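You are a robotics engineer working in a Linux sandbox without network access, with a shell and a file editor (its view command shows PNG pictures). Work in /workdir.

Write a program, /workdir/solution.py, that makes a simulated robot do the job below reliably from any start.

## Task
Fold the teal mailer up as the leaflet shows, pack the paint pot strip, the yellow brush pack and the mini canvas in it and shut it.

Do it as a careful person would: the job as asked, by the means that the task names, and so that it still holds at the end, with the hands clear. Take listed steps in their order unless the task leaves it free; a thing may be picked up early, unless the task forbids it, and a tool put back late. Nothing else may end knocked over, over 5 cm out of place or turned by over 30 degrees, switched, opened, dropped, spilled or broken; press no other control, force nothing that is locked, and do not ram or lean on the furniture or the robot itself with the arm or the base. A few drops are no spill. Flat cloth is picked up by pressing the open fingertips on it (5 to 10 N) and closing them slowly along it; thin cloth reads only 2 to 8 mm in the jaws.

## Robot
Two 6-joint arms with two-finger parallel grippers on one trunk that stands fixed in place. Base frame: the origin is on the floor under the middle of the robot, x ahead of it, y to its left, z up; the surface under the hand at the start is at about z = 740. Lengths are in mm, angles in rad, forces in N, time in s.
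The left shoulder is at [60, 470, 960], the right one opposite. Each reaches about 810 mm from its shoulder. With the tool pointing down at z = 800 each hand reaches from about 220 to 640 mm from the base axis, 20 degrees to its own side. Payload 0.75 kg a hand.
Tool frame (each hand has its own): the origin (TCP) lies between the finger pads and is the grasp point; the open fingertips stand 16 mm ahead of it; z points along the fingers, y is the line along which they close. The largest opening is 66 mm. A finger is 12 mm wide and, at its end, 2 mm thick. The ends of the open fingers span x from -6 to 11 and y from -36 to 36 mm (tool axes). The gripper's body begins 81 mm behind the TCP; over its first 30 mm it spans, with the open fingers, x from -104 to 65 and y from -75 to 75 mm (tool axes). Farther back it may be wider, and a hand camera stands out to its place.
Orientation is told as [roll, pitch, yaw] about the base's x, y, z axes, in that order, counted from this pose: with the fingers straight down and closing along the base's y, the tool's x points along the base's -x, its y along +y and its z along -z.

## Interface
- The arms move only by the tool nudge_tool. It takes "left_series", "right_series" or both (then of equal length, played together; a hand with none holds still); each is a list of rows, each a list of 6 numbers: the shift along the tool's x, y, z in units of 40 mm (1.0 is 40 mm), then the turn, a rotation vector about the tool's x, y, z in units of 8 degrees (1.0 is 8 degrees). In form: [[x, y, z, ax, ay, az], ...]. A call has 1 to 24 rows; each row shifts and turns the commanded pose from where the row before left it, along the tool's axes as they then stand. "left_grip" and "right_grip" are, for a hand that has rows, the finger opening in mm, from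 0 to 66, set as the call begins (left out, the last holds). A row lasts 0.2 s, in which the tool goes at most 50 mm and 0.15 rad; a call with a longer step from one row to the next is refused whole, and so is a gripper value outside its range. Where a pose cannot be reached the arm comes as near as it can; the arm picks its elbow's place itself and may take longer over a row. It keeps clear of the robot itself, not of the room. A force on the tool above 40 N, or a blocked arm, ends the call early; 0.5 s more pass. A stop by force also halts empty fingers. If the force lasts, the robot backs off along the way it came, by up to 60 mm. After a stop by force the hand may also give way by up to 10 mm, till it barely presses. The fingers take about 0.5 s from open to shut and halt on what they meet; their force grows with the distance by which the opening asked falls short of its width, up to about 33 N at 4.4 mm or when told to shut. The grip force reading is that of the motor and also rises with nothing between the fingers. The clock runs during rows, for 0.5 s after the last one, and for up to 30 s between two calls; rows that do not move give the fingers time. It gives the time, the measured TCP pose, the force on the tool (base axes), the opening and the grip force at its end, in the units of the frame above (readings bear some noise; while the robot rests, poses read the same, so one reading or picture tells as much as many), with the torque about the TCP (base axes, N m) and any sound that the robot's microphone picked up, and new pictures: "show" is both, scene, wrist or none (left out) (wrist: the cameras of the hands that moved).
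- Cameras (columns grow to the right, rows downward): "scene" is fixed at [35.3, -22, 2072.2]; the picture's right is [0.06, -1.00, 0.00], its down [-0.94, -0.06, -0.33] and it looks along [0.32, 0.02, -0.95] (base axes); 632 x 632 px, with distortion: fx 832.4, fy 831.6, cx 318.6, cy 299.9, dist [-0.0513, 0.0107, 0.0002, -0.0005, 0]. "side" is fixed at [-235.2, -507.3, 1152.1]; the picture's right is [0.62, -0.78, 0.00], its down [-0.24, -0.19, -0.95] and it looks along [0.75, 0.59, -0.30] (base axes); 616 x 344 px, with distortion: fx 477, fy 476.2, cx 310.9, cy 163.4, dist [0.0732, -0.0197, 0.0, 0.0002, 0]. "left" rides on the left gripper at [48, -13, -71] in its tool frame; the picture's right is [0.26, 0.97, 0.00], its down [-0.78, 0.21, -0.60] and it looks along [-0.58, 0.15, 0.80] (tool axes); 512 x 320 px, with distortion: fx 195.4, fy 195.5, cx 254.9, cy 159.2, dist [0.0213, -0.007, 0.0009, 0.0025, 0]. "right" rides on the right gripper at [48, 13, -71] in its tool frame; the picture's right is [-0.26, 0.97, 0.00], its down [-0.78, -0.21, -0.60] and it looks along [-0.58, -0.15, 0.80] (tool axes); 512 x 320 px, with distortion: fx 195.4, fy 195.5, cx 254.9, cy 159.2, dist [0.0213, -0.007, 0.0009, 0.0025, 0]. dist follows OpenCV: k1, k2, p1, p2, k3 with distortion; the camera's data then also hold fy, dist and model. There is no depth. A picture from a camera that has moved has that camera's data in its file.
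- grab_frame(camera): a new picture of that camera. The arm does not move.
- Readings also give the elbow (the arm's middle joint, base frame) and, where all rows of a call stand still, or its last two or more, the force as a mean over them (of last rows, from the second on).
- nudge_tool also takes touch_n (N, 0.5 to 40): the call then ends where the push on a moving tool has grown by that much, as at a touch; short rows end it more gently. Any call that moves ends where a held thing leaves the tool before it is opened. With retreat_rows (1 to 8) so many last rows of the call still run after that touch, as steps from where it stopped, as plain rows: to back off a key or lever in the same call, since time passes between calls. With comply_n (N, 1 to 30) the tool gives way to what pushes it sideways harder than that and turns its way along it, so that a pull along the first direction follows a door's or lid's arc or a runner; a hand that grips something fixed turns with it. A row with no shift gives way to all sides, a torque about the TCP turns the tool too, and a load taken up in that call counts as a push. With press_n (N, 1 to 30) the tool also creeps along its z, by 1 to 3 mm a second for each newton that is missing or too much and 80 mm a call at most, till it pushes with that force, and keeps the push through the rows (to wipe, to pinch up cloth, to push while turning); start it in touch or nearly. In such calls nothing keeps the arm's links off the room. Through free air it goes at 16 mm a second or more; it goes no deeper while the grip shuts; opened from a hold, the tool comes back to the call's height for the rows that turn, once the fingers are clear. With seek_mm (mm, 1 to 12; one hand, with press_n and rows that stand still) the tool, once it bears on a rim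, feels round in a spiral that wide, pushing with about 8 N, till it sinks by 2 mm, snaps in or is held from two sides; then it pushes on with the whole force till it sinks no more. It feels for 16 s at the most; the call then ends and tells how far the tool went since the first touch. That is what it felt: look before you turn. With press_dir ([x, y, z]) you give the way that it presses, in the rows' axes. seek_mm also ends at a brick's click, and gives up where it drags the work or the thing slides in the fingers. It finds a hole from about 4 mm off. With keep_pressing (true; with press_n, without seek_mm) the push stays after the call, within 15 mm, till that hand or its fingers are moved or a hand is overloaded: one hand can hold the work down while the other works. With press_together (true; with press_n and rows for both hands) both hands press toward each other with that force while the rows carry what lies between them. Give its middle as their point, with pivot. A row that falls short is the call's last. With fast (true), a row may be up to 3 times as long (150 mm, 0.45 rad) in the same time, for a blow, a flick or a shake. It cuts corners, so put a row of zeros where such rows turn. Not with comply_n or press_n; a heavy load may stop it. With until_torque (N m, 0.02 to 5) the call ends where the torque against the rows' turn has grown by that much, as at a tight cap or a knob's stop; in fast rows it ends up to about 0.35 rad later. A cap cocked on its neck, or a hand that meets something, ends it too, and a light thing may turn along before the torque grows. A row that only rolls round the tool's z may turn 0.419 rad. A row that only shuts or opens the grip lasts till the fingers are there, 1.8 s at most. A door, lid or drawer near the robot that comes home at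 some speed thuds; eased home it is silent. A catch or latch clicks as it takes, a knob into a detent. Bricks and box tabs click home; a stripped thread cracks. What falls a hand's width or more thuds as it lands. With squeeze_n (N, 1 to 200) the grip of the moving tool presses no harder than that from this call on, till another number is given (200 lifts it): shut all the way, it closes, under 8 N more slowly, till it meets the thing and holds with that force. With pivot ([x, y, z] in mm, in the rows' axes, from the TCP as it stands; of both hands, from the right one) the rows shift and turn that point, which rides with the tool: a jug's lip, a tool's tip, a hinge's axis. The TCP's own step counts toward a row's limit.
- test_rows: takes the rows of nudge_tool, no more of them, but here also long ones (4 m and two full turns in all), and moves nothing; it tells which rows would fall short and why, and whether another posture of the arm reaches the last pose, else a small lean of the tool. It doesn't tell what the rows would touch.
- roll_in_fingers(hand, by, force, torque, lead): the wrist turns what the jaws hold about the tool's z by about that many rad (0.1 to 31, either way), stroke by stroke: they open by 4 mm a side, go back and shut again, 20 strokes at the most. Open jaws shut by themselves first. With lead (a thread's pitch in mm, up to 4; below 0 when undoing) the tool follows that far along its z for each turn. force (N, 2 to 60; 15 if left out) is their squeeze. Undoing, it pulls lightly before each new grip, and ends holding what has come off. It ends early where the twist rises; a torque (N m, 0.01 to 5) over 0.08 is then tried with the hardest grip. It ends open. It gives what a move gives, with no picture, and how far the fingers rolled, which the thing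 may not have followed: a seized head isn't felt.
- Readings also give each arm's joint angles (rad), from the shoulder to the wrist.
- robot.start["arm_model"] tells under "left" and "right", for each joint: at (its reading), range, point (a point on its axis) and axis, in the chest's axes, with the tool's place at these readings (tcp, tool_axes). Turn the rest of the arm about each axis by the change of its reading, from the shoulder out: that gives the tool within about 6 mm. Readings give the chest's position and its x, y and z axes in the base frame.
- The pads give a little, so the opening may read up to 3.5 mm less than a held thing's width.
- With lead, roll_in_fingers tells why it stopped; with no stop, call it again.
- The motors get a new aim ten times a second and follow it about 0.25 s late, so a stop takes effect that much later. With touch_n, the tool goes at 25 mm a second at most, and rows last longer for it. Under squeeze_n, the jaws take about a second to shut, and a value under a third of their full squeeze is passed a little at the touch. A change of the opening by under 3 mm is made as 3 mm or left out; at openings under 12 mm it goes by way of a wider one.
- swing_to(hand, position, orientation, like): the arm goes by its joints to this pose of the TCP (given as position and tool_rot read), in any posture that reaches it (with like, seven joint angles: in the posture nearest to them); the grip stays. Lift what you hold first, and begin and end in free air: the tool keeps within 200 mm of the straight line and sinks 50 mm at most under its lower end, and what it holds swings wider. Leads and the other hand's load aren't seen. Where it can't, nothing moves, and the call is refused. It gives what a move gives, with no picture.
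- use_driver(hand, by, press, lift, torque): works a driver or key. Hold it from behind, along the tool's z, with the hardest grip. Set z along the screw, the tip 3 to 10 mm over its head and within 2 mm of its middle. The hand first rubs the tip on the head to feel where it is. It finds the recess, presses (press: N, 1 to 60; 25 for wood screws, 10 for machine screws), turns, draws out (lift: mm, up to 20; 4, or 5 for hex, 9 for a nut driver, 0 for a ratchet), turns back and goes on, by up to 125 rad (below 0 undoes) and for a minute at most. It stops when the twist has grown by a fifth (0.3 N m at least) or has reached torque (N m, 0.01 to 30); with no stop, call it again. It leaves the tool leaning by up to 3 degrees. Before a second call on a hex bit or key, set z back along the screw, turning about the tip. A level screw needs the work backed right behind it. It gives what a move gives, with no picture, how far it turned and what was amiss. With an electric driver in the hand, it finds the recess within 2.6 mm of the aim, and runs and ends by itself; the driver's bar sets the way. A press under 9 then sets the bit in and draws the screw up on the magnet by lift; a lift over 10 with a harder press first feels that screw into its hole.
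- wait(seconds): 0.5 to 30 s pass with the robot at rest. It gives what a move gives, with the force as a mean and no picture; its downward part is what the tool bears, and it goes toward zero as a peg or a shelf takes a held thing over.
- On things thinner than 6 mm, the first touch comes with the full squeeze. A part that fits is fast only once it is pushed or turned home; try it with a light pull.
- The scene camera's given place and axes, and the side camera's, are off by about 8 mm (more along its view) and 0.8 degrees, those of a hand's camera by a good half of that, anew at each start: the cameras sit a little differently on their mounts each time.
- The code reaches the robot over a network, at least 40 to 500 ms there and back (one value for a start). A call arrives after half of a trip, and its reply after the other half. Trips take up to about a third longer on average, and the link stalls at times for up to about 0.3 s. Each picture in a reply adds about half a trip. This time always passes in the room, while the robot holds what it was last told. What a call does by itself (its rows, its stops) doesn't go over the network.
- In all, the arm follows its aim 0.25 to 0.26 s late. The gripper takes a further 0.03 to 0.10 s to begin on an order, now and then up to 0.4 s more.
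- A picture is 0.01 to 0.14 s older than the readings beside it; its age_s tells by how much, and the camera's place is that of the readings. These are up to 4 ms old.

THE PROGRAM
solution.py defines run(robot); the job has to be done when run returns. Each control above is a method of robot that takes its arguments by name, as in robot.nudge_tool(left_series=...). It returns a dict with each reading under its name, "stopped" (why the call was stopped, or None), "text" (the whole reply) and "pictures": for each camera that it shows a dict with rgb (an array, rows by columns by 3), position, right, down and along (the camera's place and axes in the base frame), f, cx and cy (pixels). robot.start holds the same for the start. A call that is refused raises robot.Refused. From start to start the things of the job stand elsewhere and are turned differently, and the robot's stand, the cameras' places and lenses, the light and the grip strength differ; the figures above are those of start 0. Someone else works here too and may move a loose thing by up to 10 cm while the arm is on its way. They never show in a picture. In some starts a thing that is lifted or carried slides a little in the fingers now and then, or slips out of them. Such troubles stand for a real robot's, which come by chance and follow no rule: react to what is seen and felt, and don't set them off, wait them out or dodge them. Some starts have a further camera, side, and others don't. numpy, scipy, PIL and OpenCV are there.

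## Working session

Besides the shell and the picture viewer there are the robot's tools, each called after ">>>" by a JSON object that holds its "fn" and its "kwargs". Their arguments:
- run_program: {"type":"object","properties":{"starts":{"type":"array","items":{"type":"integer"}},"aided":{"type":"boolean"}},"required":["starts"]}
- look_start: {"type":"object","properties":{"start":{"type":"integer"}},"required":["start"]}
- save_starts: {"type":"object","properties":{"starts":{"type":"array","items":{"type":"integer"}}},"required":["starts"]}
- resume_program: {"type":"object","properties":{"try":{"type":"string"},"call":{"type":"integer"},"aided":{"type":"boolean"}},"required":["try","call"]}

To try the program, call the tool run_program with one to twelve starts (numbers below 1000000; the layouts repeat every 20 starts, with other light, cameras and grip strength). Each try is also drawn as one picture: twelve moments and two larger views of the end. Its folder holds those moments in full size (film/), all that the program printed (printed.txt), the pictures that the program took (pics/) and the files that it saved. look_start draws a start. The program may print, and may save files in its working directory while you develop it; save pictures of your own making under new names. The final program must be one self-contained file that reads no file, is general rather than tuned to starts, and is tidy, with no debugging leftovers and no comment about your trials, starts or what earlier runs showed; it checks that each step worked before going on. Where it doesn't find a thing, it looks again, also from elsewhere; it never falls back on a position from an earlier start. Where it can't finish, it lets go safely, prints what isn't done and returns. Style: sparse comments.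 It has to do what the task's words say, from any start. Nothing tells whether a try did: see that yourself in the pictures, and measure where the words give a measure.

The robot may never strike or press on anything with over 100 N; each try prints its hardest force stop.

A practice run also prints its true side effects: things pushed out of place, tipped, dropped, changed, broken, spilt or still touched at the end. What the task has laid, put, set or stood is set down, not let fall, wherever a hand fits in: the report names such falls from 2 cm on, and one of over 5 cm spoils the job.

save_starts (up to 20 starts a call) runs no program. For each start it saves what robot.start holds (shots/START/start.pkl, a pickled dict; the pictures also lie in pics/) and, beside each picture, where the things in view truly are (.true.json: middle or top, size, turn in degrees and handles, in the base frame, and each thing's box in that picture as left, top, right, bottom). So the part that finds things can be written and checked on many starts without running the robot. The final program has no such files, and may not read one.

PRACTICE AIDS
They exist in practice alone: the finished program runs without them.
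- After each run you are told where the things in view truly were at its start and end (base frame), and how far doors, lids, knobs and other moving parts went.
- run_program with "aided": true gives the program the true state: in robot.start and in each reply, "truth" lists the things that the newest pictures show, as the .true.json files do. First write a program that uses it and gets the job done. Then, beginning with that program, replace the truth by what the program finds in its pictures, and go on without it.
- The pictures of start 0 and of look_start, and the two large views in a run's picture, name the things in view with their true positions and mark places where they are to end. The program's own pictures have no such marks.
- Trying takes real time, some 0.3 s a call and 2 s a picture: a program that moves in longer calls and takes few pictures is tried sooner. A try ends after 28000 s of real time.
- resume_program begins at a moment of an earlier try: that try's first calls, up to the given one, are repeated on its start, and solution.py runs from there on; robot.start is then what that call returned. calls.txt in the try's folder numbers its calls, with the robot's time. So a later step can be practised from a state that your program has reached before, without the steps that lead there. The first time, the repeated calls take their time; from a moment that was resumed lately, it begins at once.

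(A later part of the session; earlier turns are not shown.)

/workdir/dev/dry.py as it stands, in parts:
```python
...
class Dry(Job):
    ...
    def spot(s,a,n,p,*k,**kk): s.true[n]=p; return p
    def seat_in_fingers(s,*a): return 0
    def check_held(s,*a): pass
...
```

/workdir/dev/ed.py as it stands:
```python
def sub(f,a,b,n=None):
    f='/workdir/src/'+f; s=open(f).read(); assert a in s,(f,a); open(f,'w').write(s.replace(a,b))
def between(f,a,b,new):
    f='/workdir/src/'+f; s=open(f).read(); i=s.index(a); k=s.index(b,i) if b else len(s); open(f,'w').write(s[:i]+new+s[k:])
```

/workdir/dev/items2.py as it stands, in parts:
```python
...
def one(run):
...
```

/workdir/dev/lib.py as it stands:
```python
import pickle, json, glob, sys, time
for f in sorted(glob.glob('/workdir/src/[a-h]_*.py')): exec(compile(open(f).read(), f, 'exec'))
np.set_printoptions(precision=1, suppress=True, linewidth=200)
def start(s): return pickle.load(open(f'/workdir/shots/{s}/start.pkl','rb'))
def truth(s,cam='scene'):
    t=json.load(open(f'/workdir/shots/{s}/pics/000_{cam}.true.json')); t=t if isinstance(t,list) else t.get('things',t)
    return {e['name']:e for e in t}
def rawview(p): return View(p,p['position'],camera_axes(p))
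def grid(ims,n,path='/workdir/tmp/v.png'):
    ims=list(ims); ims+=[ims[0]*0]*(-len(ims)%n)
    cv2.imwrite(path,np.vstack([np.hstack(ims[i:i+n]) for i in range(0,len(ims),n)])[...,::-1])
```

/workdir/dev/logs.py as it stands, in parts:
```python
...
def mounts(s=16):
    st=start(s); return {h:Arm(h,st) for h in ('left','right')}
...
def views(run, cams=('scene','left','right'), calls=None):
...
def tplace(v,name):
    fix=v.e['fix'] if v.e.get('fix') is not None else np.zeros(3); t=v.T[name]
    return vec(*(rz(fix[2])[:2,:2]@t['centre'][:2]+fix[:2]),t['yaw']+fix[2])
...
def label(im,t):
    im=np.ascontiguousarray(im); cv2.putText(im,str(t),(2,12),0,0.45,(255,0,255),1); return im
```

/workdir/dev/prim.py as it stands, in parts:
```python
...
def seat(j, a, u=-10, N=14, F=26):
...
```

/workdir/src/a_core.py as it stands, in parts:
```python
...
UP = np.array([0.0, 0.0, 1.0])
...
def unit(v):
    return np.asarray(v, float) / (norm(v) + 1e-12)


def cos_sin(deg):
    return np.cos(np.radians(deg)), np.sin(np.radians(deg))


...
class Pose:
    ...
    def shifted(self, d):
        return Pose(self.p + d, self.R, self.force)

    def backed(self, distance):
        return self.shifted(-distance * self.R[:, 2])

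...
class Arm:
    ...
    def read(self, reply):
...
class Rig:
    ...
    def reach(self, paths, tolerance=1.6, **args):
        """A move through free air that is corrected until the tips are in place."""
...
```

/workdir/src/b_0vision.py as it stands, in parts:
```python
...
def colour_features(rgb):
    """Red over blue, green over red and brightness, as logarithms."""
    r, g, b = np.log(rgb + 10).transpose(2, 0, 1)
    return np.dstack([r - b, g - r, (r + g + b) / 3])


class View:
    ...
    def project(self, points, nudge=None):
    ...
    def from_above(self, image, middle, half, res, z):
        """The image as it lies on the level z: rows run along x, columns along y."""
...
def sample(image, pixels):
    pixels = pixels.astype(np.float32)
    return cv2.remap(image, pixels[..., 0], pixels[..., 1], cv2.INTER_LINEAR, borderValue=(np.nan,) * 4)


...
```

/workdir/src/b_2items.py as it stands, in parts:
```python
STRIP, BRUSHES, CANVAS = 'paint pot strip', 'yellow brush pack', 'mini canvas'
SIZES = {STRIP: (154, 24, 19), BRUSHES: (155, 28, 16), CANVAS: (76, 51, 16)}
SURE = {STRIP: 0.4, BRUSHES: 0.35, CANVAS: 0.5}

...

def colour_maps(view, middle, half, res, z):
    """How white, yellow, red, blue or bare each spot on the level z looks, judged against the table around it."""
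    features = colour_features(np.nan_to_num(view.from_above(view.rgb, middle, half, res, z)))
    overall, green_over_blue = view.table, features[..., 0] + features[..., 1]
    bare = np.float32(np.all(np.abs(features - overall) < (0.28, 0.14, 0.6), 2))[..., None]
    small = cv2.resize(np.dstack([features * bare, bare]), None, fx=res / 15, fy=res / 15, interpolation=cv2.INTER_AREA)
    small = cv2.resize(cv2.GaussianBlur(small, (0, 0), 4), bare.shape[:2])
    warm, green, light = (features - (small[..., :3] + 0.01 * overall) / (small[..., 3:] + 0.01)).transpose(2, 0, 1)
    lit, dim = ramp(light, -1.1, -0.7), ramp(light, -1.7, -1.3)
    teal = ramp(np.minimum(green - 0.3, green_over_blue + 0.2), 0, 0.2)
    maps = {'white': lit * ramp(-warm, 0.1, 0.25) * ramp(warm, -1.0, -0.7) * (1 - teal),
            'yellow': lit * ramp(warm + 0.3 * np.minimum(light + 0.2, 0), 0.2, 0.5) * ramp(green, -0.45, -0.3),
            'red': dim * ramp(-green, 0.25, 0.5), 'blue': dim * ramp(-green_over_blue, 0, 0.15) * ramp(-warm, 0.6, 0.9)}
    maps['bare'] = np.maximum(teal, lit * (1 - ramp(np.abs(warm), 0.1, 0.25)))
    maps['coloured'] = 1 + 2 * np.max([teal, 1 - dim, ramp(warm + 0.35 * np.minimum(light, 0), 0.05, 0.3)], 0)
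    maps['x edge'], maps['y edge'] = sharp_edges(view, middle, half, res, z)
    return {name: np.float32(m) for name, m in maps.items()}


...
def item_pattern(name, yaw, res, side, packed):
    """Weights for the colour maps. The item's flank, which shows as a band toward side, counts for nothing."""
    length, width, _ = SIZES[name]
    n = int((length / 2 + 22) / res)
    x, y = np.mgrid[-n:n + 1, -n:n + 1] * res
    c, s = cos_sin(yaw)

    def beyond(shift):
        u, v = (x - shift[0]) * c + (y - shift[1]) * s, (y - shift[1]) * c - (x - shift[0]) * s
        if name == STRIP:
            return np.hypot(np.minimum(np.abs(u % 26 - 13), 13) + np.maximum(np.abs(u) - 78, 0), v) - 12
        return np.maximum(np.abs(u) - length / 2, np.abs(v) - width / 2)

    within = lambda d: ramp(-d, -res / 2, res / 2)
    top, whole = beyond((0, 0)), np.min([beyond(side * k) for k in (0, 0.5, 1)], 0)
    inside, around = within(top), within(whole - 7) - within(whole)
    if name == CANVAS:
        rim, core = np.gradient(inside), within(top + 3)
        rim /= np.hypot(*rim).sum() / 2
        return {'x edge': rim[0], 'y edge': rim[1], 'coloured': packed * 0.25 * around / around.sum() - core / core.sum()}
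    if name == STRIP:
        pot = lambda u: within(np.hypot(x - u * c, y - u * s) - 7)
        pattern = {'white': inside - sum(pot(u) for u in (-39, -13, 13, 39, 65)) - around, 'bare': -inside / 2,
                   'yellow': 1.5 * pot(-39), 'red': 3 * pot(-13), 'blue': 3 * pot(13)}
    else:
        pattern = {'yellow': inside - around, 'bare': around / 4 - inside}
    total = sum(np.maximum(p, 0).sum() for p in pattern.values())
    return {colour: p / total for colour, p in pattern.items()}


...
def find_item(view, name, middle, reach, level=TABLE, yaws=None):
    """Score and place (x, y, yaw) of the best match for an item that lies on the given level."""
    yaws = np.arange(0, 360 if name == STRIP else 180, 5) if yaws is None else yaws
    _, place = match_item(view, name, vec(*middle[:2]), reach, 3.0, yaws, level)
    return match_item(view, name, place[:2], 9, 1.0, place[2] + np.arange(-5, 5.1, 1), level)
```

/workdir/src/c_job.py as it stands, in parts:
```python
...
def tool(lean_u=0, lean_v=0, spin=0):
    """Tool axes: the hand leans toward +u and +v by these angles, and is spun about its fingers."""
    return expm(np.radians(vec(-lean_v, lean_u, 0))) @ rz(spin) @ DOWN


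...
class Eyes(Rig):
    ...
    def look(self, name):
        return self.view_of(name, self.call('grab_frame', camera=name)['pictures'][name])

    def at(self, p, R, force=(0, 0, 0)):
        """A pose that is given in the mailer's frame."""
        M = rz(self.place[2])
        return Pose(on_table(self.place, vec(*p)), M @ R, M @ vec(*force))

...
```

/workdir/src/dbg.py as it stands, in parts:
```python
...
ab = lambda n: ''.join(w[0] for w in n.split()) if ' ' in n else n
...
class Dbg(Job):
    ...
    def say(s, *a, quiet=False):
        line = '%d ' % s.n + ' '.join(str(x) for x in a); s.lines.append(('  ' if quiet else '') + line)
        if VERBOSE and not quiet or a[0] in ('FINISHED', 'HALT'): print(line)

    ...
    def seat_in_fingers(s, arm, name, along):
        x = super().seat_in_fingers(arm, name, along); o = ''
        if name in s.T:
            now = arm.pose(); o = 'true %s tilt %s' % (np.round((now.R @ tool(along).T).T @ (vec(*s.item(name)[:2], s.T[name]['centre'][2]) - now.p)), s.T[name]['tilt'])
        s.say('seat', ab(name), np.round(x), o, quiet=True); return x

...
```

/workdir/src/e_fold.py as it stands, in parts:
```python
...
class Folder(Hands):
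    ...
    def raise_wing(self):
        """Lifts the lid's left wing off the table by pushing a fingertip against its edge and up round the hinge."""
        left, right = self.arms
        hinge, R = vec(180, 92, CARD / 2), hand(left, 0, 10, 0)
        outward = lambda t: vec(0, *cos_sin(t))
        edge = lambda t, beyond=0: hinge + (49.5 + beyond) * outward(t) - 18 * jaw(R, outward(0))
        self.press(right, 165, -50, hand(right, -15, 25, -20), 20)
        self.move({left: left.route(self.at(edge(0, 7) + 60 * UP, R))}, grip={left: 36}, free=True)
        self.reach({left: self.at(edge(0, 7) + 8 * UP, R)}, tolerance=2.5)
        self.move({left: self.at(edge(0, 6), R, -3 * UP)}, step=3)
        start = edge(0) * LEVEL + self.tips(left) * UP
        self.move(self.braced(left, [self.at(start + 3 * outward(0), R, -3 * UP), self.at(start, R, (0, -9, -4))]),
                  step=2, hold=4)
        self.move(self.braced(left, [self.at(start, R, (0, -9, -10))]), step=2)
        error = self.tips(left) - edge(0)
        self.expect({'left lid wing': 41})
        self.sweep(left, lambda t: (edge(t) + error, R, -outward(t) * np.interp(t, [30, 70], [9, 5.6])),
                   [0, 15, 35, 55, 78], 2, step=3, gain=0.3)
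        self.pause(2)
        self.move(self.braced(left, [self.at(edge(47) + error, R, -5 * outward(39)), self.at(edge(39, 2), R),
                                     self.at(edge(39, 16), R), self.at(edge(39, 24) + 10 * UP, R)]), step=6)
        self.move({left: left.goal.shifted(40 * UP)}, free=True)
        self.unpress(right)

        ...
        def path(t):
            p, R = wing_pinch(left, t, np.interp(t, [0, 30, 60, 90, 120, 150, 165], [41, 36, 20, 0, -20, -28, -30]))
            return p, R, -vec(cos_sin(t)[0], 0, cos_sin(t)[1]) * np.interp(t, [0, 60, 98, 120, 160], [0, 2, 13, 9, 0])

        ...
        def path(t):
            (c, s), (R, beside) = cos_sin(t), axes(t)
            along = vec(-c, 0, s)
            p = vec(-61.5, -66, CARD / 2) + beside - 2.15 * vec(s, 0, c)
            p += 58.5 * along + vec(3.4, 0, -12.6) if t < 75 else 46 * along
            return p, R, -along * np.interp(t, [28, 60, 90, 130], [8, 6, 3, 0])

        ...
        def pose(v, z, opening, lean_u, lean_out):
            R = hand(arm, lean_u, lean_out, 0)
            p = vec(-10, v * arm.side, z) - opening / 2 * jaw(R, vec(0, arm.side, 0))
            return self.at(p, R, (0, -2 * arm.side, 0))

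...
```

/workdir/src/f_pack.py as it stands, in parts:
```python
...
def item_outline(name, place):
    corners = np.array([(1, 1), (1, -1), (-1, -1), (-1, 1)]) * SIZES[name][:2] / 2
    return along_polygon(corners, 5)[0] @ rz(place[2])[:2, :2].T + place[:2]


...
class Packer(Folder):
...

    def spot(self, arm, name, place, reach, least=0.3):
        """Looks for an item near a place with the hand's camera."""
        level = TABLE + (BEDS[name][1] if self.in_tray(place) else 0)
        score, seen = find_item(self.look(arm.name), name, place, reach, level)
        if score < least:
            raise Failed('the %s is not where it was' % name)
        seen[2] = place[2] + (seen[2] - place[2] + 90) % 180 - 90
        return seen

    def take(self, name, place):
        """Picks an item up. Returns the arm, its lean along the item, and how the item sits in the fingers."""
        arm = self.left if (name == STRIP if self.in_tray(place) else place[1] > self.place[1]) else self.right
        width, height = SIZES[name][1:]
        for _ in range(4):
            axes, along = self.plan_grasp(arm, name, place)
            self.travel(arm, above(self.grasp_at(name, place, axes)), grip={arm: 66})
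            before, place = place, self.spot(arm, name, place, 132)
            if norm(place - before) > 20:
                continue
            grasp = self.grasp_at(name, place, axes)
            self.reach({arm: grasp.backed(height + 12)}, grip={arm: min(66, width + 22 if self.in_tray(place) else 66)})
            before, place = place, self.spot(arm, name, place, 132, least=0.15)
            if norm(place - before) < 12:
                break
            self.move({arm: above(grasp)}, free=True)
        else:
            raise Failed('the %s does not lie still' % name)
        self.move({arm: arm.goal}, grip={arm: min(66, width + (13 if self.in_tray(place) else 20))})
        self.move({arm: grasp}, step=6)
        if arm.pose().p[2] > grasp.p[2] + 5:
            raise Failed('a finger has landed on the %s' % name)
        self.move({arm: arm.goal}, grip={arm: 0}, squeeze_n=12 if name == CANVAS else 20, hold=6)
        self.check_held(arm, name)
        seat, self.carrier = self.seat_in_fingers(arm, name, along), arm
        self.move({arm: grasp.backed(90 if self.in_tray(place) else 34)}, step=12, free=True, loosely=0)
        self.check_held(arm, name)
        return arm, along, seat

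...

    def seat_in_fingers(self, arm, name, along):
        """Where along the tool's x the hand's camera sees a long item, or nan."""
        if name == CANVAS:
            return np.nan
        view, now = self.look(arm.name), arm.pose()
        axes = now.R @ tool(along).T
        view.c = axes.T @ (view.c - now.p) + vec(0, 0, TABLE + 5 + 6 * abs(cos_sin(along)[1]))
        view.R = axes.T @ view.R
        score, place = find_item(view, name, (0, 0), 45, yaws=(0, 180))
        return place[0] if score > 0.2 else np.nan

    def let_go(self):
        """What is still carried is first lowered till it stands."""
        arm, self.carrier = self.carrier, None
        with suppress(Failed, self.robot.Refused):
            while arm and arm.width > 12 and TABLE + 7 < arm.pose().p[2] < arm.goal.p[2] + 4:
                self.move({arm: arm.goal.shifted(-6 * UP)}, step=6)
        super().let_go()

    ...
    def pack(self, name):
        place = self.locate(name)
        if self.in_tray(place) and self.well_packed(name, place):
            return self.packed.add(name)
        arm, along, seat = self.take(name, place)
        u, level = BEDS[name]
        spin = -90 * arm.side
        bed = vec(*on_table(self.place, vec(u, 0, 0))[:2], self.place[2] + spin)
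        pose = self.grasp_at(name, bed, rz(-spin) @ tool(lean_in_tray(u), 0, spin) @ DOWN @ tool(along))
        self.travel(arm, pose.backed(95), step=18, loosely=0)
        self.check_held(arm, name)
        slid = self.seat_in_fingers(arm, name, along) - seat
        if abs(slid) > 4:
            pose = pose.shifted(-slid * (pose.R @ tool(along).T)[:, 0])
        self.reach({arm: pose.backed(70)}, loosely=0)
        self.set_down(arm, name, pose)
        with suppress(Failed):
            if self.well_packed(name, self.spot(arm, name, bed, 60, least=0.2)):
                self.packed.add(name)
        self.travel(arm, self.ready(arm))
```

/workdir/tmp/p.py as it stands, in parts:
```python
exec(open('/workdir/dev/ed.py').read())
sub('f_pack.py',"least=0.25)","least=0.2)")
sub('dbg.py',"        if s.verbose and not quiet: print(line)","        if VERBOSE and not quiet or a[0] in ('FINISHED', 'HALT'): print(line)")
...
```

```bash
cd /workdir; cat > tmp/e.py <<'E'
exec(open('/workdir/dev/ed.py').read())
between('b_2items.py', "def colour_maps(", "    lit, dim =", '''def table_around(features, overall, res):
    """The table's colour from spot to spot, grown outward from where it is like the overall one."""
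    table = overall
    for _ in range(3):
        bare = np.float32(np.all(np.abs(features - table) < (0.28, 0.14, 0.6), 2))[..., None]
        small = cv2.resize(np.dstack([features * bare, bare]), None, fx=res / 15, fy=res / 15,
                           interpolation=cv2.INTER_AREA)
        small = cv2.resize(cv2.GaussianBlur(small, (0, 0), 4), bare.shape[:2])
        table = (small[..., :3] + 0.01 * overall) / (small[..., 3:] + 0.01)
    return table


def colour_maps(view, middle, half, res, z):
    """How white, yellow, red, blue or bare each spot on the level z looks, judged against the table around it."""
    features = colour_features(np.nan_to_num(view.from_above(view.rgb, middle, half, res, z)))
    green_over_blue = features[..., 0] + features[..., 1]
    warm, green, light = (features - table_around(features, view.table, res)).transpose(2, 0, 1)
''')
sub('b_2items.py', "{'yellow': inside - around, 'bare': around / 4 - inside}", "{'yellow': inside - 1.5 * around, 'bare': around / 4 - inside}")
E
python3 tmp/e.py; python3 dev/items2.py '070*,077*,078*'; python3 dev/items.py "[152,144,104,12,132,138,112,143,3,103,123]" | sed 's/np.float64//g' | grep false
```

```text
paint  locate hand 14 score [0.0, 0.0, 0.32] err [50.37, 97.58, 97.58] false [0.14, 0.16] low [('0/1', 374, 0.0, 98), ('0/16', 383, 0.0, 98)]
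paint  locate scene 59 score [0.0, 0.29, 0.7] err [1.0, 2.05, 45.31] false [0.19, 0.22] low [('8/29', 416, 0.0, 45), ('0/16', 379, 0.02, 23)]
paint  locate scene tray 5 score [0.49, 0.52, 0.63] err [1.0, 2.24, 2.24] false [0.14, 0.14] low [('7/14', 464, 0.49, 1), ('7/13', 442, 0.57, 2)]
paint  spot hand 83 score [0.2, 0.51, 0.8] err [2.0, 3.16, 4.12] false  low [('8/23', 22, 0.2, 2), ('7/12', 22, 0.41, 3)]
paint  spot hand tray 19 score [0.04, 0.07, 0.74] err [2.83, 4.29, 5.39] false  low [('7/14', 450, 0.04, 1), ('7/13', 426, 0.06, 5)]
yellow locate hand 34 score [0.0, 0.0, 0.2] err [55.95, 97.58, 97.58] false [0.08, 0.08] low [('0/1', 405, 0.0, 98), ('0/4', 42, 0.0, 98)]
yellow locate scene 74 score [0.03, 0.08, 0.39] err [3.16, 17.38, 70.6] false [0.19, 0.4] low [('8/27', 402, 0.03, 71), ('0/4', 39, 0.04, 31)]
yellow locate scene tray 3 score [0.55, 0.56, 0.61] err [0.0, 0.8, 1.0] false [-1.0, -1.0] low [('0/1', 439, 0.55, 0), ('8/18', 494, 0.61, 1)]
yellow spot hand 91 score [0.25, 0.4, 0.58] err [2.24, 5.39, 25.18] false  low [('0/0', 42, 0.25, 25), ('8/15', 52, 0.27, 6)]
yellow spot hand tray 26 score [0.45, 0.55, 0.74] err [2.24, 6.09, 22.02] false  low [('8/18', 501, 0.45, 22), ('8/18', 510, 0.48, 19)]
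mini c locate hand 44 score [-3.0, -3.0, -1.86] err [89.45, 97.58, 97.58] false [-0.0, 0.38] low [('0/1', 471, -3.0, 98), ('0/16', 443, -3.0, 98)]
mini c locate scene 75 score [-2.2, -0.94, 0.65] err [1.41, 85.8, 97.58] false [0.01, 0.22] low [('8/17', 476, -2.2, 82), ('8/27', 436, -1.94, 98)]
mini c spot hand 86 score [-0.82, 0.4, 0.6] err [2.0, 2.91, 78.39] false  low [('7/14', 44, -0.82, 78), ('8/29', 74, 0.25, 1)]
mini c spot hand tray 15 score [0.46, 0.54, 0.57] err [2.0, 3.0, 3.16] false  low [('0/6', 460, 0.46, 3), ('7/14', 531, 0.54, 1)]
paint pot strip true pct [-1.0, -0.41, 0.24, 0.57] false [0.11, 0.2, 0.25, 0.26]
  false [(138, (0.26), (0.57), [758, -146]), (112, (0.23), (0.21), [746, -183]), (132, (0.21), (-1.0), [705, -182]), (152, (0.19), (0.57), [721, -192]), (144, (0.12), (0.37), [716, -93]), (103, (0.11), (0.77), [187, 552])]
yellow brush pack true pct [-1.0, -0.33, 0.44, 0.49] false [0.07, 0.25, 0.42, 0.42]
  false [(144, (0.42), (0.49), [771, 380]), (152, (0.41), (0.58), [784, 271]), (132, (0.27), (0.49), [789, 278]), (12, (0.24), (0.48), [789, 312]), (104, (0.23), (0.39), [783, 384]), (112, (0.07), (0.65), [757, 550])]
mini canvas true pct [-1.0, -1.0, -0.27, 0.63] false [-0.03, 0.06, 0.14, 0.17]
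  false [(143, (0.17), (0.7), [764, -117]), (152, (0.1), (-1.0), [782, -172]), (132, (0.08), (-1.0), [759, -172]), (103, (0.04), (0.61), [734, -138]), (138, (0.03), (-1.0), [202, 184]), (144, (-0.03), (0.76), [775, -70])]
```

```bash
cd /workdir; grep -E "spot|locate|seat |packing" runs/078_start18/lines.txt | grep -v "/[a-z]" | grep -E "ybp|yellow" | cut -c1-120; cat > tmp/a.py <<'E'
exec(open('/workdir/dev/logs.py').read())
ims=[]
for run,calls,name in (('078_start18',[501,510],BRUSHES),('078_start23',[22],STRIP),('078_start15',[52],BRUSHES)):
    for v in views(run,('left','right'),calls):
        tp=tplace(v,name); lv=v.T[name]['centre'][2]-SIZES[name][2]/2; sc,p=find_item(v,name,tp,60,lv); print(run,v.n,tp,sc,p)
        im=v.raw.copy()
        for q,c in ((tp,(0,255,0)),(p,(255,0,0))):
            o=item_outline(name,q)
            for x in v.project(np.c_[o,np.full(len(o),lv+SIZES[name][2])]): cv2.circle(im,tuple(int(k) for k in x),1,c,-1)
        ims.append(label(im,'%s %d'%(run,v.n)))
grid(ims,2)
E
python3 tmp/a.py
```

```text
  15 locate ybp [ 539. -289.   87.] err [2. 2.] 0 1
  38 locate ybp [ 539. -289.   87.] err [2. 2.] 0 1
  40 spot ybp [ 540. -291.   88.] err [0. 1.] 0
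  45 spot ybp [ 540. -290.   87.] err [1. 1.] 0
  49 seat ybp 8.0 true [ 2. -3.  6.] tilt 0
  56 spot ybp [ 500. -451.    0.] err [-2. -1.] 0
  457 > packing the yellow brush pack
462 locate ybp [ 500. -450.    0.] err [-2.  0.] 0 5
  465 spot ybp [ 500. -451.    0.] err [-2. -1.] 0
  470 spot ybp [ 501. -451.    0.] err [-1. -1.] 0
  474 seat ybp 8.0 true [ 4. -0.  5.] tilt 0
  478 seat ybp -1.0 true [-1.  0.  1.] tilt 8
  486 spot ybp [414.  24.  90.] err [ 1. -2.] 0
493 packing yellow bru [424  12  -1] err[ 1 -1  0]  item [-11.  10.] yaw 1 z11 tilt 0
  493 > packing the yellow brush pack
  494 locate ybp [412.  23.  90.] err [1. 1.] 0 1
  496 spot ybp [414.  24.  90.] err [ 2. -1.] 0
  501 spot ybp [414.  39.  89.] err [17. -1.] 0
  505 spot ybp [414.  27.  90.] err [ 5. -1.] 0
  510 spot ybp [414.  37.  90.] err [15. -1.] 0
  514 seat ybp nan true [-5. -1.  0.] tilt 1
  518 seat ybp -7.0 true [-5.  0. -0.] tilt 0
  524 spot ybp [411.  11.  89.] err [ 2. -1.] 0
530 packing yellow bru [421  12  -2] err[1 0 0]  item [-11.  -4.] yaw 0 z11 tilt 0
078_start18 501 [412.8  22.8  90. ] 0.43851125 [413.8  40.8  89. ]
078_start18 510 [412.8  22.8  90. ] 0.4816833 [413.8  40.8  90. ]
078_start23 22 [473.9 348.  -97.4] 0.20123439 [472.9 346.  263. ]
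078_start15 52 [ 307.3 -417.    46.9] 0.27031338 [ 311.3 -412.    47. ]
```

View /workdir/tmp/v.png

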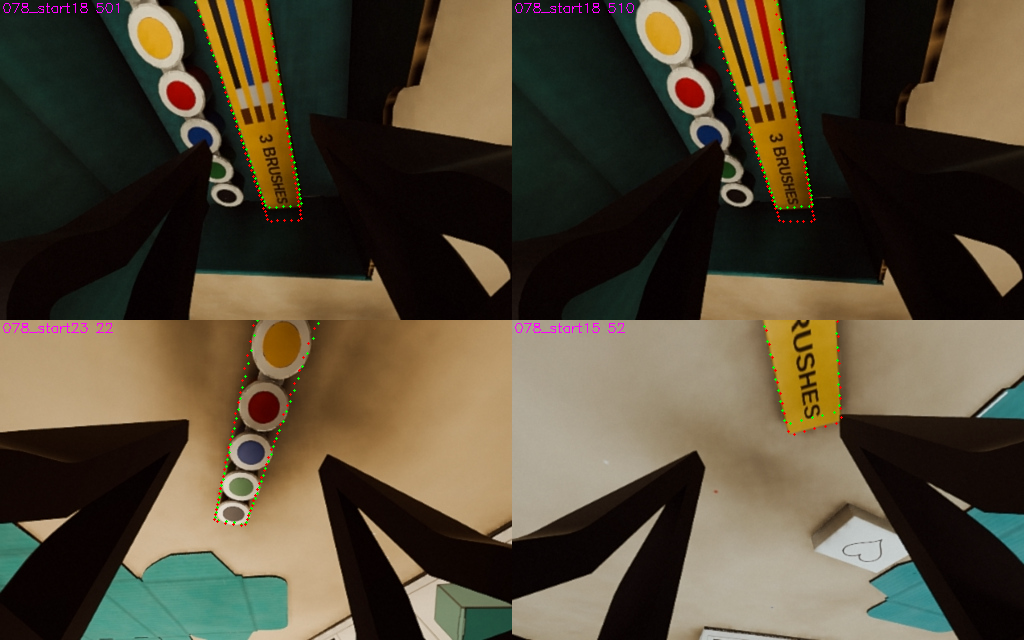

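```bash
cd /workdir; cat > tmp/e.py <<'E'
exec(open('/workdir/dev/ed.py').read())
sub('b_2items.py', "{'yellow': inside - 1.5 * around, 'bare': around / 4 - inside}", "{'yellow': 1.25 * inside - around, 'bare': around / 4 - inside, 'seen': -inside / 4}")
sub('b_2items.py', "    maps['bare'] = np.maximum(", """    maps['yellow'] -= cv2.morphologyEx(maps['yellow'], cv2.MORPH_OPEN, np.ones((int(24 / res) * 2 + 1,) * 2))
    maps['seen'] = features[..., 2] > 2.31
    maps['bare'] = np.maximum(""")
E
python3 tmp/e.py; python3 dev/items2.py '070*,077*,078*' | grep yellow; python3 dev/items.py "[152,144,104,12,132,3,103,123]" | sed 's/np.float64//g' | grep -A2 yellow
```

```text
yellow locate hand 34 score [0.0, 0.0, 0.13] err [56.55, 97.58, 97.58] false [0.06, 0.06] low [('0/1', 405, 0.0, 98), ('0/4', 42, 0.0, 98)]
yellow locate scene 74 score [0.02, 0.04, 0.29] err [4.0, 13.24, 80.45] false [0.06, 0.22] low [('0/4', 39, 0.02, 31), ('8/27', 402, 0.02, 69)]
yellow locate scene tray 3 score [0.39, 0.4, 0.45] err [1.0, 1.0, 1.0] false [-1.0, -1.0] low [('0/1', 439, 0.39, 1), ('8/18', 494, 0.45, 1)]
yellow spot hand 91 score [0.15, 0.26, 0.45] err [2.24, 5.0, 8.25] false  low [('0/0', 42, 0.15, 4), ('7/10', 415, 0.21, 2)]
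yellow spot hand tray 26 score [0.29, 0.41, 0.57] err [1.41, 3.16, 4.12] false  low [('8/18', 501, 0.29, 1), ('8/18', 510, 0.33, 1)]
yellow brush pack true pct [-1.0, -0.56, 0.27, 0.36] false [0.05, 0.05, 0.2, 0.27]
  low [(103, (-1.0)), (104, (0.25)), (3, (0.28)), (12, (0.35)), (144, (0.36)), (132, (0.37)), (123, (0.38))]
  false [(152, (0.27), (0.45), [783, 270]), (3, (0.06), (0.28), [762, -604]), (103, (0.05), (-1.0), [757, 502]), (12, (0.05), (0.35), [276, 450]), (123, (0.05), (0.38), [632, -566]), (144, (0.05), (0.36), [580, -562])]
```

```bash
cd /workdir; cat > tmp/e.py <<'E'
exec(open('/workdir/dev/ed.py').read())
sub('b_2items.py', "{'yellow': 1.25 * inside - around, 'bare': around / 4 - inside, 'seen': -inside / 4}", "{'yellow': inside - around, 'bare': around / 4 - inside, 'not yellow': -inside / 5}")
sub('b_2items.py', "    maps['seen'] = features[..., 2] > 2.31\n", "    maps['not yellow'] = (1 - maps['yellow']) * (features[..., 2] > np.log(10.1))\n")
E
python3 tmp/e.py; python3 dev/items2.py '070*,077*,078*' | grep yellow; python3 - <<'E'
import pickle,numpy as np
R=pickle.load(open('/workdir/tmp/items2.pkl','rb'))
for name in ('paint pot strip','yellow brush pack','mini canvas'):
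    X=sorted([r for r in R if r[3]==name and r[2]=='spot hand'],key=lambda r:r[4])[:9]
    print(name,[(r[0][2:].replace('_start','/'),r[1],round(r[4],2)) for r in X])
X=[r for r in R if r[3]=='yellow brush pack' and r[2]=='locate scene']
print(sorted((round(r[4],2),round(r[5])) for r in X))
E
cat > tmp/a.py <<'E'
exec(open('/workdir/dev/logs.py').read())
import re,os
AB={'pps':STRIP,'ybp':BRUSHES}
class J(Job):
    def __init__(s): pass
for run in sorted(os.path.basename(r) for p in ('077*','078*') for r in glob.glob('/workdir/runs/'+p)):
    L=open(f'/workdir/runs/{run}/lines.txt').read(); o=''
    for n,a,x,t,tilt in re.findall(r'(\d+) seat (pps|ybp) (\S+) true \[ *(\S+?)\. .*tilt (\d+)',L):
        if int(n)>150: o+=' %s %s/%s'%(a,x[:-2],t)
    print(run,o,re.findall(r'packing [py].*item \[ *\S+ +(\S+?)\.\]',L))
E
python3 tmp/a.py
```

```text
yellow locate hand 34 score [0.0, 0.0, 0.17] err [56.55, 97.58, 97.58] false [0.07, 0.08] low [('0/1', 405, 0.0, 98), ('0/4', 42, 0.0, 98)]
yellow locate scene 74 score [0.03, 0.07, 0.37] err [4.0, 15.4, 80.45] false [0.07, 0.3] low [('8/27', 402, 0.03, 69), ('0/4', 39, 0.03, 31)]
yellow locate scene tray 3 score [0.49, 0.5, 0.57] err [1.0, 1.0, 1.0] false [-1.0, -1.0] low [('0/1', 439, 0.49, 1), ('8/18', 494, 0.57, 1)]
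yellow spot hand 91 score [0.19, 0.34, 0.56] err [2.24, 5.1, 8.25] false  low [('0/0', 42, 0.19, 4), ('8/15', 52, 0.27, 6)]
yellow spot hand tray 26 score [0.37, 0.5, 0.7] err [1.41, 3.16, 4.12] false  low [('8/18', 501, 0.37, 1), ('8/18', 510, 0.42, 1)]
paint pot strip [('8/23', 22, 0.2), ('7/12', 22, 0.41), ('0/6', 379, 0.44), ('8/20', 387, 0.45), ('0/4', 21, 0.48), ('7/14', 434, 0.49), ('0/16', 22, 0.49), ('8/23', 400, 0.5), ('8/15', 443, 0.51)]
yellow brush pack [('0/0', 42, 0.19), ('8/15', 52, 0.27), ('7/10', 415, 0.28), ('7/12', 393, 0.28), ('0/1', 412, 0.31), ('8/15', 478, 0.31), ('8/27', 410, 0.32), ('0/0', 62, 0.33), ('7/13', 454, 0.33)]
mini canvas [('7/14', 44, -0.82), ('8/29', 74, 0.25), ('7/10', 449, 0.26), ('7/10', 68, 0.29), ('7/11', 74, 0.32), ('7/9', 71, 0.34), ('8/23', 48, 0.35), ('7/11', 501, 0.37), ('8/15', 517, 0.39)]
[(0.03, 31), (0.03, 69), (0.04, 5), (0.04, 17), (0.04, 80), (0.05, 17), (0.06, 2), (0.07, 13), (0.07, 13), (0.07, 16), (0.07, 65), (0.08, 7), (0.1, 3), (0.1, 29), (0.11, 4), (0.12, 9), (0.13, 4), (0.14, 3), (0.14, 4), (0.19, 4), (0.19, 7), (0.25, 6), (0.26, 4), (0.26, 4), (0.27, 4), (0.27, 4), (0.27, 6), (0.27, 6), (0.28, 6), (0.28, 6), (0.28, 6), (0.28, 7), (0.29, 2), (0.33, 4), (0.34, 1), (0.35, 3), (0.36, 3), (0.37, 1), (0.37, 1), (0.38, 3), (0.38, 4), (0.38, 4), (0.38, 12), (0.39, 1), (0.39, 5), (0.4, 9), (0.41, 1), (0.41, 2), (0.42, 1), (0.42, 2), (0.43, 4), (0.44, 4), (0.45, 2), (0.47, 4), (0.49, 1), (0.5, 1), (0.5, 2), (0.5, 2), (0.51, 2), (0.51, 8), (0.52, 4), (0.53, 3), (0.53, 3), (0.53, 4), (0.54, 2), (0.58, 1), (0.58, 2), (0.58, 2), (0.58, 3), (0.58, 3), (0.62, 2), (0.62, 2), (0.63, 1), (0.63, 1)]
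077_start10  pps 2/2 pps 1/-2 ybp 5/-1 ybp 4/-2 ['-1', '0']
077_start11  pps 0/-3 pps -2/-3 ybp 7/11 ybp 8/6 ['5', '5']
077_start12  pps -1/2 pps 1/-1 ybp 5/1 ybp -3/1 ybp -2/-1 ybp -7/-1 ['1', '11', '5']
077_start13  pps 7/2 pps 4/-1 ybp 1/3 ybp 0/1 ['1', '1', '1']
077_start14  pps 2/-2 pps 0/-1 ybp 3/-1 ybp 3/0 ['-3', '-2', '3']
077_start9  []
078_start15  pps 1/0 pps 3/-2 ybp 1/4 ybp 2/3 ['1', '4']
078_start17  pps 2/1 pps 1/1 ybp 7/1 ybp 6/-1 ['1', '1', '-1']
078_start18  pps 1/3 pps 0/-2 ybp 8/4 ybp -1/-1 ybp n/-5 ybp -7/-5 ['2', '10', '-4']
078_start20  pps 1/3 pps 27/-0 pps n/-3 pps n/-2 ybp 8/3 ybp 7/0 ['16', '-3', '2']
078_start23  pps 2/1 pps 1/-1 ['4', '-305', '-305', '-305', '-305', '-305']
078_start27  pps 4/3 pps 2/-2 ybp 4/-1 ybp 5/-0 ['2', '0']
078_start29  pps 7/6 pps 8/4 ybp 3/-1 ybp 3/-0 ['-7', '-6', '1']
```

```bash
cd /workdir; cat > tmp/a.py <<'E'
exec(open('/workdir/dev/logs.py').read())
import re,os
AB={'pps':STRIP,'ybp':BRUSHES}
def band(view,now,name,along,shift=0,wide=5):
    x,y=np.meshgrid(np.arange(-95.,96)+shift,np.arange(-wide,wide+1.))
    top=np.stack([x,y,np.full_like(x,SIZES[name][2]-5-6*abs(cos_sin(along)[1]))],-1)
    return sample(view.rgb,view.project(now.p+top@(now.R@tool(along).T).T))
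ims=[];data=[]
for run in sorted(os.path.basename(r) for p in ('077*','078*') for r in glob.glob('/workdir/runs/'+p)):
    L=open(f'/workdir/runs/{run}/lines.txt').read()
    S=[(int(n),a) for n,a in re.findall(r'(\d+) seat (pps|ybp)',L) if int(n)>150]
    V={v.n:v for v in views(run,calls=[n for n,a in S])}
    arms=mounts(int(run.split('start')[1])%20)
    for (n1,a),(n2,b) in zip(S[::2],S[1::2]):
        B=[]
        for n in (n1,n2):
            v=V[n]; arm=arms[v.cam]; now=arm.pose(v.e[v.cam]['q'],v.e[v.cam]['cal'])
            if n==n1:
                # lean along the item
                z=now.R[:,2]; xh=unit(np.cross(now.R[:,1],-UP)); along=min(range(-36,37,4),key=lambda al:-abs((now.R@tool(al).T)[2,2]))
            B.append(band(v,now,AB[a],along,wide=16)); 
            data.append((run,n,a,band(v,now,AB[a],along),band(v,now,AB[a],along,9)))
        ims.append(label(cv2.resize(np.uint8(np.clip(np.nan_to_num(np.vstack(B))*1.3,0,255)),None,fx=1.3,fy=1.3),run[9:]+' %d'%along))
pickle.dump(data,open('/workdir/tmp/bands.pkl','wb'))
grid(ims,5)
E
python3 tmp/a.py
```

```text
(no output)
```

View /workdir/tmp/v.png

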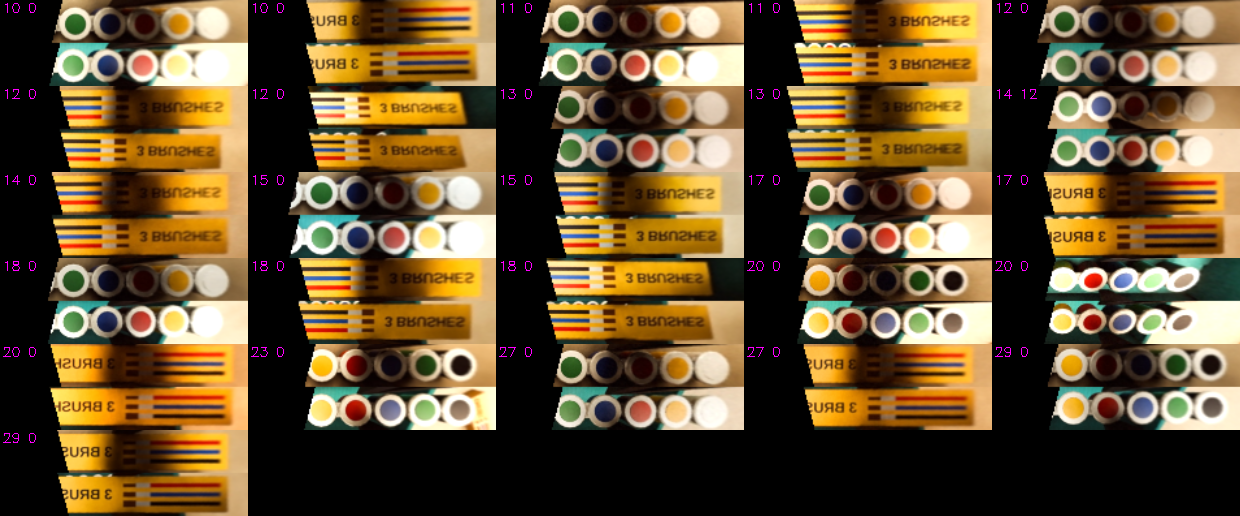

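```bash
cd /workdir; cat > tmp/b.py <<'E'
exec(open('/workdir/dev/lib.py').read())
D=pickle.load(open('/workdir/tmp/bands.pkl','rb'))
def pat(b):
    f=colour_features(np.nan_to_num(b))
    return np.float32(np.clip(np.gradient(cv2.GaussianBlur(f,(0,0),1),axis=1),-.1,.1))
def slid(a,b):
    m=cv2.matchTemplate(pat(b)[:,45:161],pat(a)[:,65:141],cv2.TM_CCOEFF_NORMED)[0]
    return int(m.argmax()-20),round(float(m.max()),2)
for a,b in zip(D[::2],D[1::2]): print(a[0],a[2],slid(a[3],b[3]),slid(a[3],b[4]))
E
python3 tmp/b.py
```

```text
077_start10 pps (-1, 0.75) (-10, 0.75)
077_start10 ybp (-1, 0.68) (-10, 0.68)
077_start11 pps (-1, 0.82) (-10, 0.82)
077_start11 ybp (0, 0.71) (-9, 0.71)
077_start12 pps (2, 0.79) (-7, 0.79)
077_start12 ybp (-3, 0.55) (-12, 0.55)
077_start12 ybp (0, 0.67) (-9, 0.67)
077_start13 pps (2, 0.78) (-7, 0.78)
077_start13 ybp (0, 0.72) (-9, 0.72)
077_start14 pps (-1, 0.85) (-10, 0.85)
077_start14 ybp (0, 0.64) (-9, 0.64)
078_start15 pps (1, 0.8) (-8, 0.8)
078_start15 ybp (1, 0.76) (-8, 0.76)
078_start17 pps (-1, 0.8) (-10, 0.8)
078_start17 ybp (0, 0.68) (-9, 0.68)
078_start18 pps (-1, 0.73) (-10, 0.73)
078_start18 ybp (-4, 0.63) (-13, 0.63)
078_start18 ybp (0, 0.84) (-9, 0.84)
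078_start20 pps (0, 0.78) (-9, 0.78)
078_start20 pps (-1, 0.91) (-10, 0.91)
078_start20 ybp (0, 0.67) (-9, 0.67)
078_start23 pps (0, 0.77) (-9, 0.77)
078_start27 pps (-1, 0.78) (-10, 0.78)
078_start27 ybp (1, 0.58) (-8, 0.58)
078_start29 pps (1, 0.78) (-8, 0.78)
078_start29 ybp (0, 0.64) (-9, 0.64)
```

```bash
cd /workdir; cat > tmp/e.py <<'E'
exec(open('/workdir/dev/ed.py').read())
between('f_pack.py', "    def seat_in_fingers(", "    def let_go(self):", '''    def seat_in_fingers(self, arm, name, along):
        """The print along the top of a held item as the hand's camera sees it, a column for each mm."""
        view, now = self.look(arm.name), arm.pose()
        x, y = np.meshgrid(np.arange(-50.0, 66), np.arange(-5.0, 6))
        top = np.dstack([x, y, np.full_like(x, SIZES[name][2] - 5 - 6 * abs(cos_sin(along)[1]))])
        band = np.nan_to_num(sample(view.rgb, view.project(now.p + top @ tool(along) @ now.R.T)))
        return np.clip(np.gradient(cv2.GaussianBlur(colour_features(band), (0, 0), 1), axis=1), -0.1, 0.1)

''')
between('f_pack.py', "        slid = self.seat_in_fingers(", "        self.reach({arm: pose.backed(70)}", '''        match = cv2.matchTemplate(self.seat_in_fingers(arm, name, along), seat[:, 20:-20], cv2.TM_CCOEFF_NORMED)
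        slid = match.argmax() - 20
        if match.max() > 0.45 and abs(slid) > 2:
            pose = pose.shifted(-slid * (pose.R @ tool(along).T)[:, 0])
''')
sub('b_2items.py', "SURE = {STRIP: 0.4, BRUSHES: 0.35, CANVAS: 0.5}", "SURE = {STRIP: 0.4, BRUSHES: 0.33, CANVAS: 0.5}")
sub('f_pack.py', "def spot(self, arm, name, place, reach, least=0.3):", "def spot(self, arm, name, place, reach, least=0.25):")
sub('f_pack.py', "self.spot(arm, name, place, 132, least=0.15)", "self.spot(arm, name, place, 132, least=0.12)")
sub('dbg.py', "s.say('seat', ab(name), np.round(x), o, quiet=True); return x", "m = cv2.matchTemplate(x, getattr(s, 'seat0', x)[:, 20:-20], cv2.TM_CCOEFF_NORMED); s.seat0 = x\n        s.say('seat', ab(name), m.argmax() - 20, round(float(m.max()), 2), o, quiet=True); return x")
E
python3 tmp/e.py; sed -i 's/def seat_in_fingers(s,\*a): return 0/def seat_in_fingers(s,*a): return np.zeros((11,116,3),np.float32)/' dev/dry.py; dev/mk; python3 dev/dry.py "[9]" | tail -1; for r in 29 15 17 18; do grep -E "raising wing" runs/078_start$r/lines.txt | grep -v ">" ; done; awk '$1>=99 && $1<=125' runs/078_start23/lines.txt | grep raise_wing | cut -c1-170 | head -30;  awk '$1>=76 && $1<=99' runs/078_start23/lines.txt | grep raise_wing | cut -c1-170 | head -30
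```

```text
failed 9 a pose is out of the right arm's reach
129 raising wing [321  -6   1] err[0 0 0] llw=10/7
153 raising wing [321  -7   2] err[0 0 0] llw=43/37
136 raising wing [323  -6   0] err[1 0 0] 
162 raising wing [323  -7   0] err[0 1 0] llw=42/39
124 raising wing [329  15  -2] err[0 0 0] 
147 raising wing [329  15  -2] err[0 0 0] llw=43/38
120 raising wing [317   0   2] err[1 0 0] llw=10/7
143 raising wing [318   0   2] err[1 0 0] llw=43/38
  100 raise_wing/press R [165 -50  90] e[0 0 0] F[-3 -4  0] w0.0 | box [1 0 0] t0 z1 llw=6
  101 raise_wing/press R [168 -45  19] e[3 5 5] F[-1 -1  1] w0.0 | box [1 0 0] t0 z1 llw=6
  102 raise_wing/press R [166 -49  16] e[1 1 2] F[ 5  4 -3] w0.0 | box [1 0 0] t0 z1 llw=6
  103 raise_wing/press R [166 -48  15] e[1 2 1] F[ 4  4 -2] w0.0 | box [1 0 0] t0 z1 llw=6
  104 raise_wing/press R [166 -49  15] e[1 1 1] F[ 6  3 -2] w0.0 | box [1 0 0] t0 z1 llw=6
  105 raise_wing/press R [164 -49   6] e[-1  1  3] F[-3 -3 11] w0.0 | box [2 1 0] t0 z1 llw=6
  106 raise_wing/press R [164 -49   6] e[0 0 0] F[ 3  2 20] w0.0 | box [2 1 0] t0 z1 llw=6
  107 attempt/raise_wing L [179 131  67] e[-1  1  2] F[-7  4  1] w36.0 | box [2 1 0] t0 z1 llw=6
  108 attempt/raise_wing L [180 132  11] e[ 0  1 -1] F[ 1 -1  2] w36.0 | box [2 1 0] t0 z1 llw=6
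  109 attempt/raise_wing L [181 129   5] e[1 0 0] F[-9  6  6] w36.4 | box [2 1 0] t0 z1 llw=6
  110 attempt/raise_wing L [180 123   5] e[ 0 -1  0] F[-9 12  7] w37.7 | R [164 -49   6] e[0 0 0] F[ 0 -3 12] w0.0 | box [2 1 0] t0 z1 llw=6
  111 attempt/raise_wing L [180 123   5] e[ 0 -1  0] F[ 5  3 14] w36.7 | R [164 -49   6] e[0 0 0] F[-1 -4 11] w0.0 | box [2 1 0] t0 z1 llw=6
  112 raise_wing/sweep L [180 119  20] e[ 0 -3  2] F[ 3  5 -3] w37.4 | R [164 -49   6] e[0 0 0] F[ 0 -3 13] w0.0 | box [2 1 0] t0 z1 llw=24
  113 raise_wing/sweep L [179 114  28] e[-1  0 -5] F[-6 11  2] w37.1 | R [164 -50   6] e[-1 -1  0] F[ 2  1 18] w0.0 | box [1 1 0] t0 z1 llw=34
  114 raise_wing/sweep L [179 101  42] e[-1 -1 -3] F[-7  8  2] w36.7 | R [164 -50   6] e[ 0 -1 -1] F[ 0 -1 20] w0.0 | box [1 1 0] t0 z1 llw=57
  115 raise_wing/sweep L [179  86  47] e[-2  2 -6] F[-7  8  2] w36.4 | R [164 -50   6] e[ 0 -1 -1] F[-1 -2 21] w0.0 | box [1 1 0] t0 z1 llw=76
  117 attempt/raise_wing L [178 129  59] e[-2 -2 -2] F[ 7 -5 -3] w36.0 | R [164 -50   6] e[ 0 -1 -1] F[-1  0 22] w0.0 | box [1 0 0] t0 z1 llw=41
  118 attempt/raise_wing L [180 130 102] e[ 0 -2  1] F[-1  0 -3] w36.0 | box [1 0 0] t0 z1 llw=41
  119 raise_wing/unpress R [160 -56  14] e[-1 -2 -3] F[ 5  4 -4] w0.0 | box [2 1 0] t0 z1 llw=41
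  120 raise_wing/unpress R [161 -58  94] e[ 0 -4 -3] F[ 0  0 -3] w0.0 | box [2 1 0] t0 z1 llw=41
  77 raise_wing/press R [164 -52  89] e[-1 -2 -1] F[-3 -5  1] w0.0 | box [1 0 0] t0 z0 
  78 raise_wing/press R [166 -50  14] e[1 0 0] F[-4 -3  2] w0.0 | box [1 0 0] t0 z0 
  79 raise_wing/press R [166 -48   6] e[1 2 3] F[-4 -3 12] w0.0 | box [1 1 1] t0 z1 
  80 raise_wing/press R [166 -48   6] e[0 0 0] F[ 0  0 20] w0.0 | box [1 1 1] t0 z1 
  81 attempt/raise_wing L [180 132  63] e[ 0  1 -2] F[-6  5  1] w36.0 | box [1 1 1] t0 z1 
  82 attempt/raise_wing L [179 131  11] e[-1  0 -2] F[0 0 1] w36.0 | box [1 1 1] t0 z1 
  83 attempt/raise_wing L [179 130   4] e[-1  0  0] F[-8  6  8] w36.4 | box [1 1 1] t0 z1 
  84 attempt/raise_wing L [180 123   5] e[ 0 -1  0] F[-10  12   6] w37.7 | R [165 -49   6] e[-1 -1  0] F[ 2 -2 11] w0.0 | box [1 1 0] t0 z1 
  85 attempt/raise_wing L [180 124   5] e[0 0 0] F[ 0  8 13] w36.7 | R [165 -49   6] e[-1 -1  0] F[ 2 -3 11] w0.0 | box [1 1 0] t0 z1 
  86 raise_wing/sweep L [181 122  16] e[ 1  0 -1] F[ 1  6 -4] w37.4 | R [165 -50   6] e[-1 -1  0] F[-1 -5 12] w0.0 | box [1 2 0] t0 z1 llw=14
  87 raise_wing/sweep L [166  94  33] e[-14 -21   0] F[-7  5  1] w36.0 | R [165 -50   6] e[-1 -1  0] F[ 0 -3 12] w0.0 | box [1 2 0] t0 z1 llw=6
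  88 raise_wing/sweep L [169  94  37] e[-12  -8  -8] F[-6  4  1] w36.0 | R [165 -49   6] e[-1 -1 -1] F[-1 -2 22] w0.0 | box [1 2 0] t0 z1 llw=6
  89 raise_wing/sweep L [176  85  45] e[-5  1 -9] F[-9  7  1] w36.0 | R [165 -49   6] e[-1 -1 -1] F[-3 -4 25] w0.0 | box [1 2 0] t0 z1 llw=6
  91 attempt/raise_wing L [179 133  61] e[-1  2  1] F[ 7 -4 -2] w36.0 | R [165 -49   6] e[-1 -1 -1] F[-3 -2 23] w0.0 | box [1 2 0] t0 z1 llw=6
  92 attempt/raise_wing L [180 132 103] e[0 1 2] F[ 0 -1 -2] w36.0 | box [1 2 0] t0 z1 llw=6
  93 raise_wing/unpress R [163 -52  16] e[ 0  1 -1] F[ 5  4 -3] w0.0 | box [2 2 0] t0 z1 llw=6
  94 raise_wing/unpress R [162 -55  96] e[-1 -2  0] F[ 0  0 -3] w0.0 | box [2 2 0] t0 z1 llw=6
```

```bash
cd /workdir; sed -i 's/return np.zeros((11,116,3),np.float32)/return np.random.default_rng(0).random((11,116,3),np.float32)/' dev/dry.py; cat > tmp/e.py <<'E'
exec(open('/workdir/dev/ed.py').read())
sub('e_fold.py', "self.at(start, R, (0, -9, -4))", "self.at(start, R, (0, -13, -4))")
sub('e_fold.py', "self.at(start, R, (0, -9, -10))", "self.at(start, R, (0, -13, -10))")
sub('e_fold.py', "np.interp(t, [30, 70], [9, 5.6])),\n                   [0, 15, 35, 55, 78]", "np.interp(t, [25, 45, 70], [13, 8.5, 5.6])),\n                   [0, 35, 55, 78]")
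E
python3 tmp/e.py; for r in 078_start29 078_start15 078_start17 078_start18 078_start23 077_start14; do echo $r $(grep -E "^[0-9]+ placing blank \[" runs/$r/lines.txt | cut -d' ' -f1); done; dev/mk; python3 dev/dry.py "[9]" | tail -1
```

```text
078_start29 104
078_start15 109
078_start17 100
078_start18 96
078_start23 76
077_start14 90
done 9 400 [] {'pps': array([455., 450.,   0.]), 'ybp': array([ 500., -450.,    0.]), 'mc': array([ 320., -450.,    0.])}
```

```bash
cd /workdir; dev/mk - 078_start29:104,078_start15:109,078_start17:100,078_start18:96,078_start23:76,077_start14:90 "STOP_AFTER='raising'"
```

```text
(no output)
```

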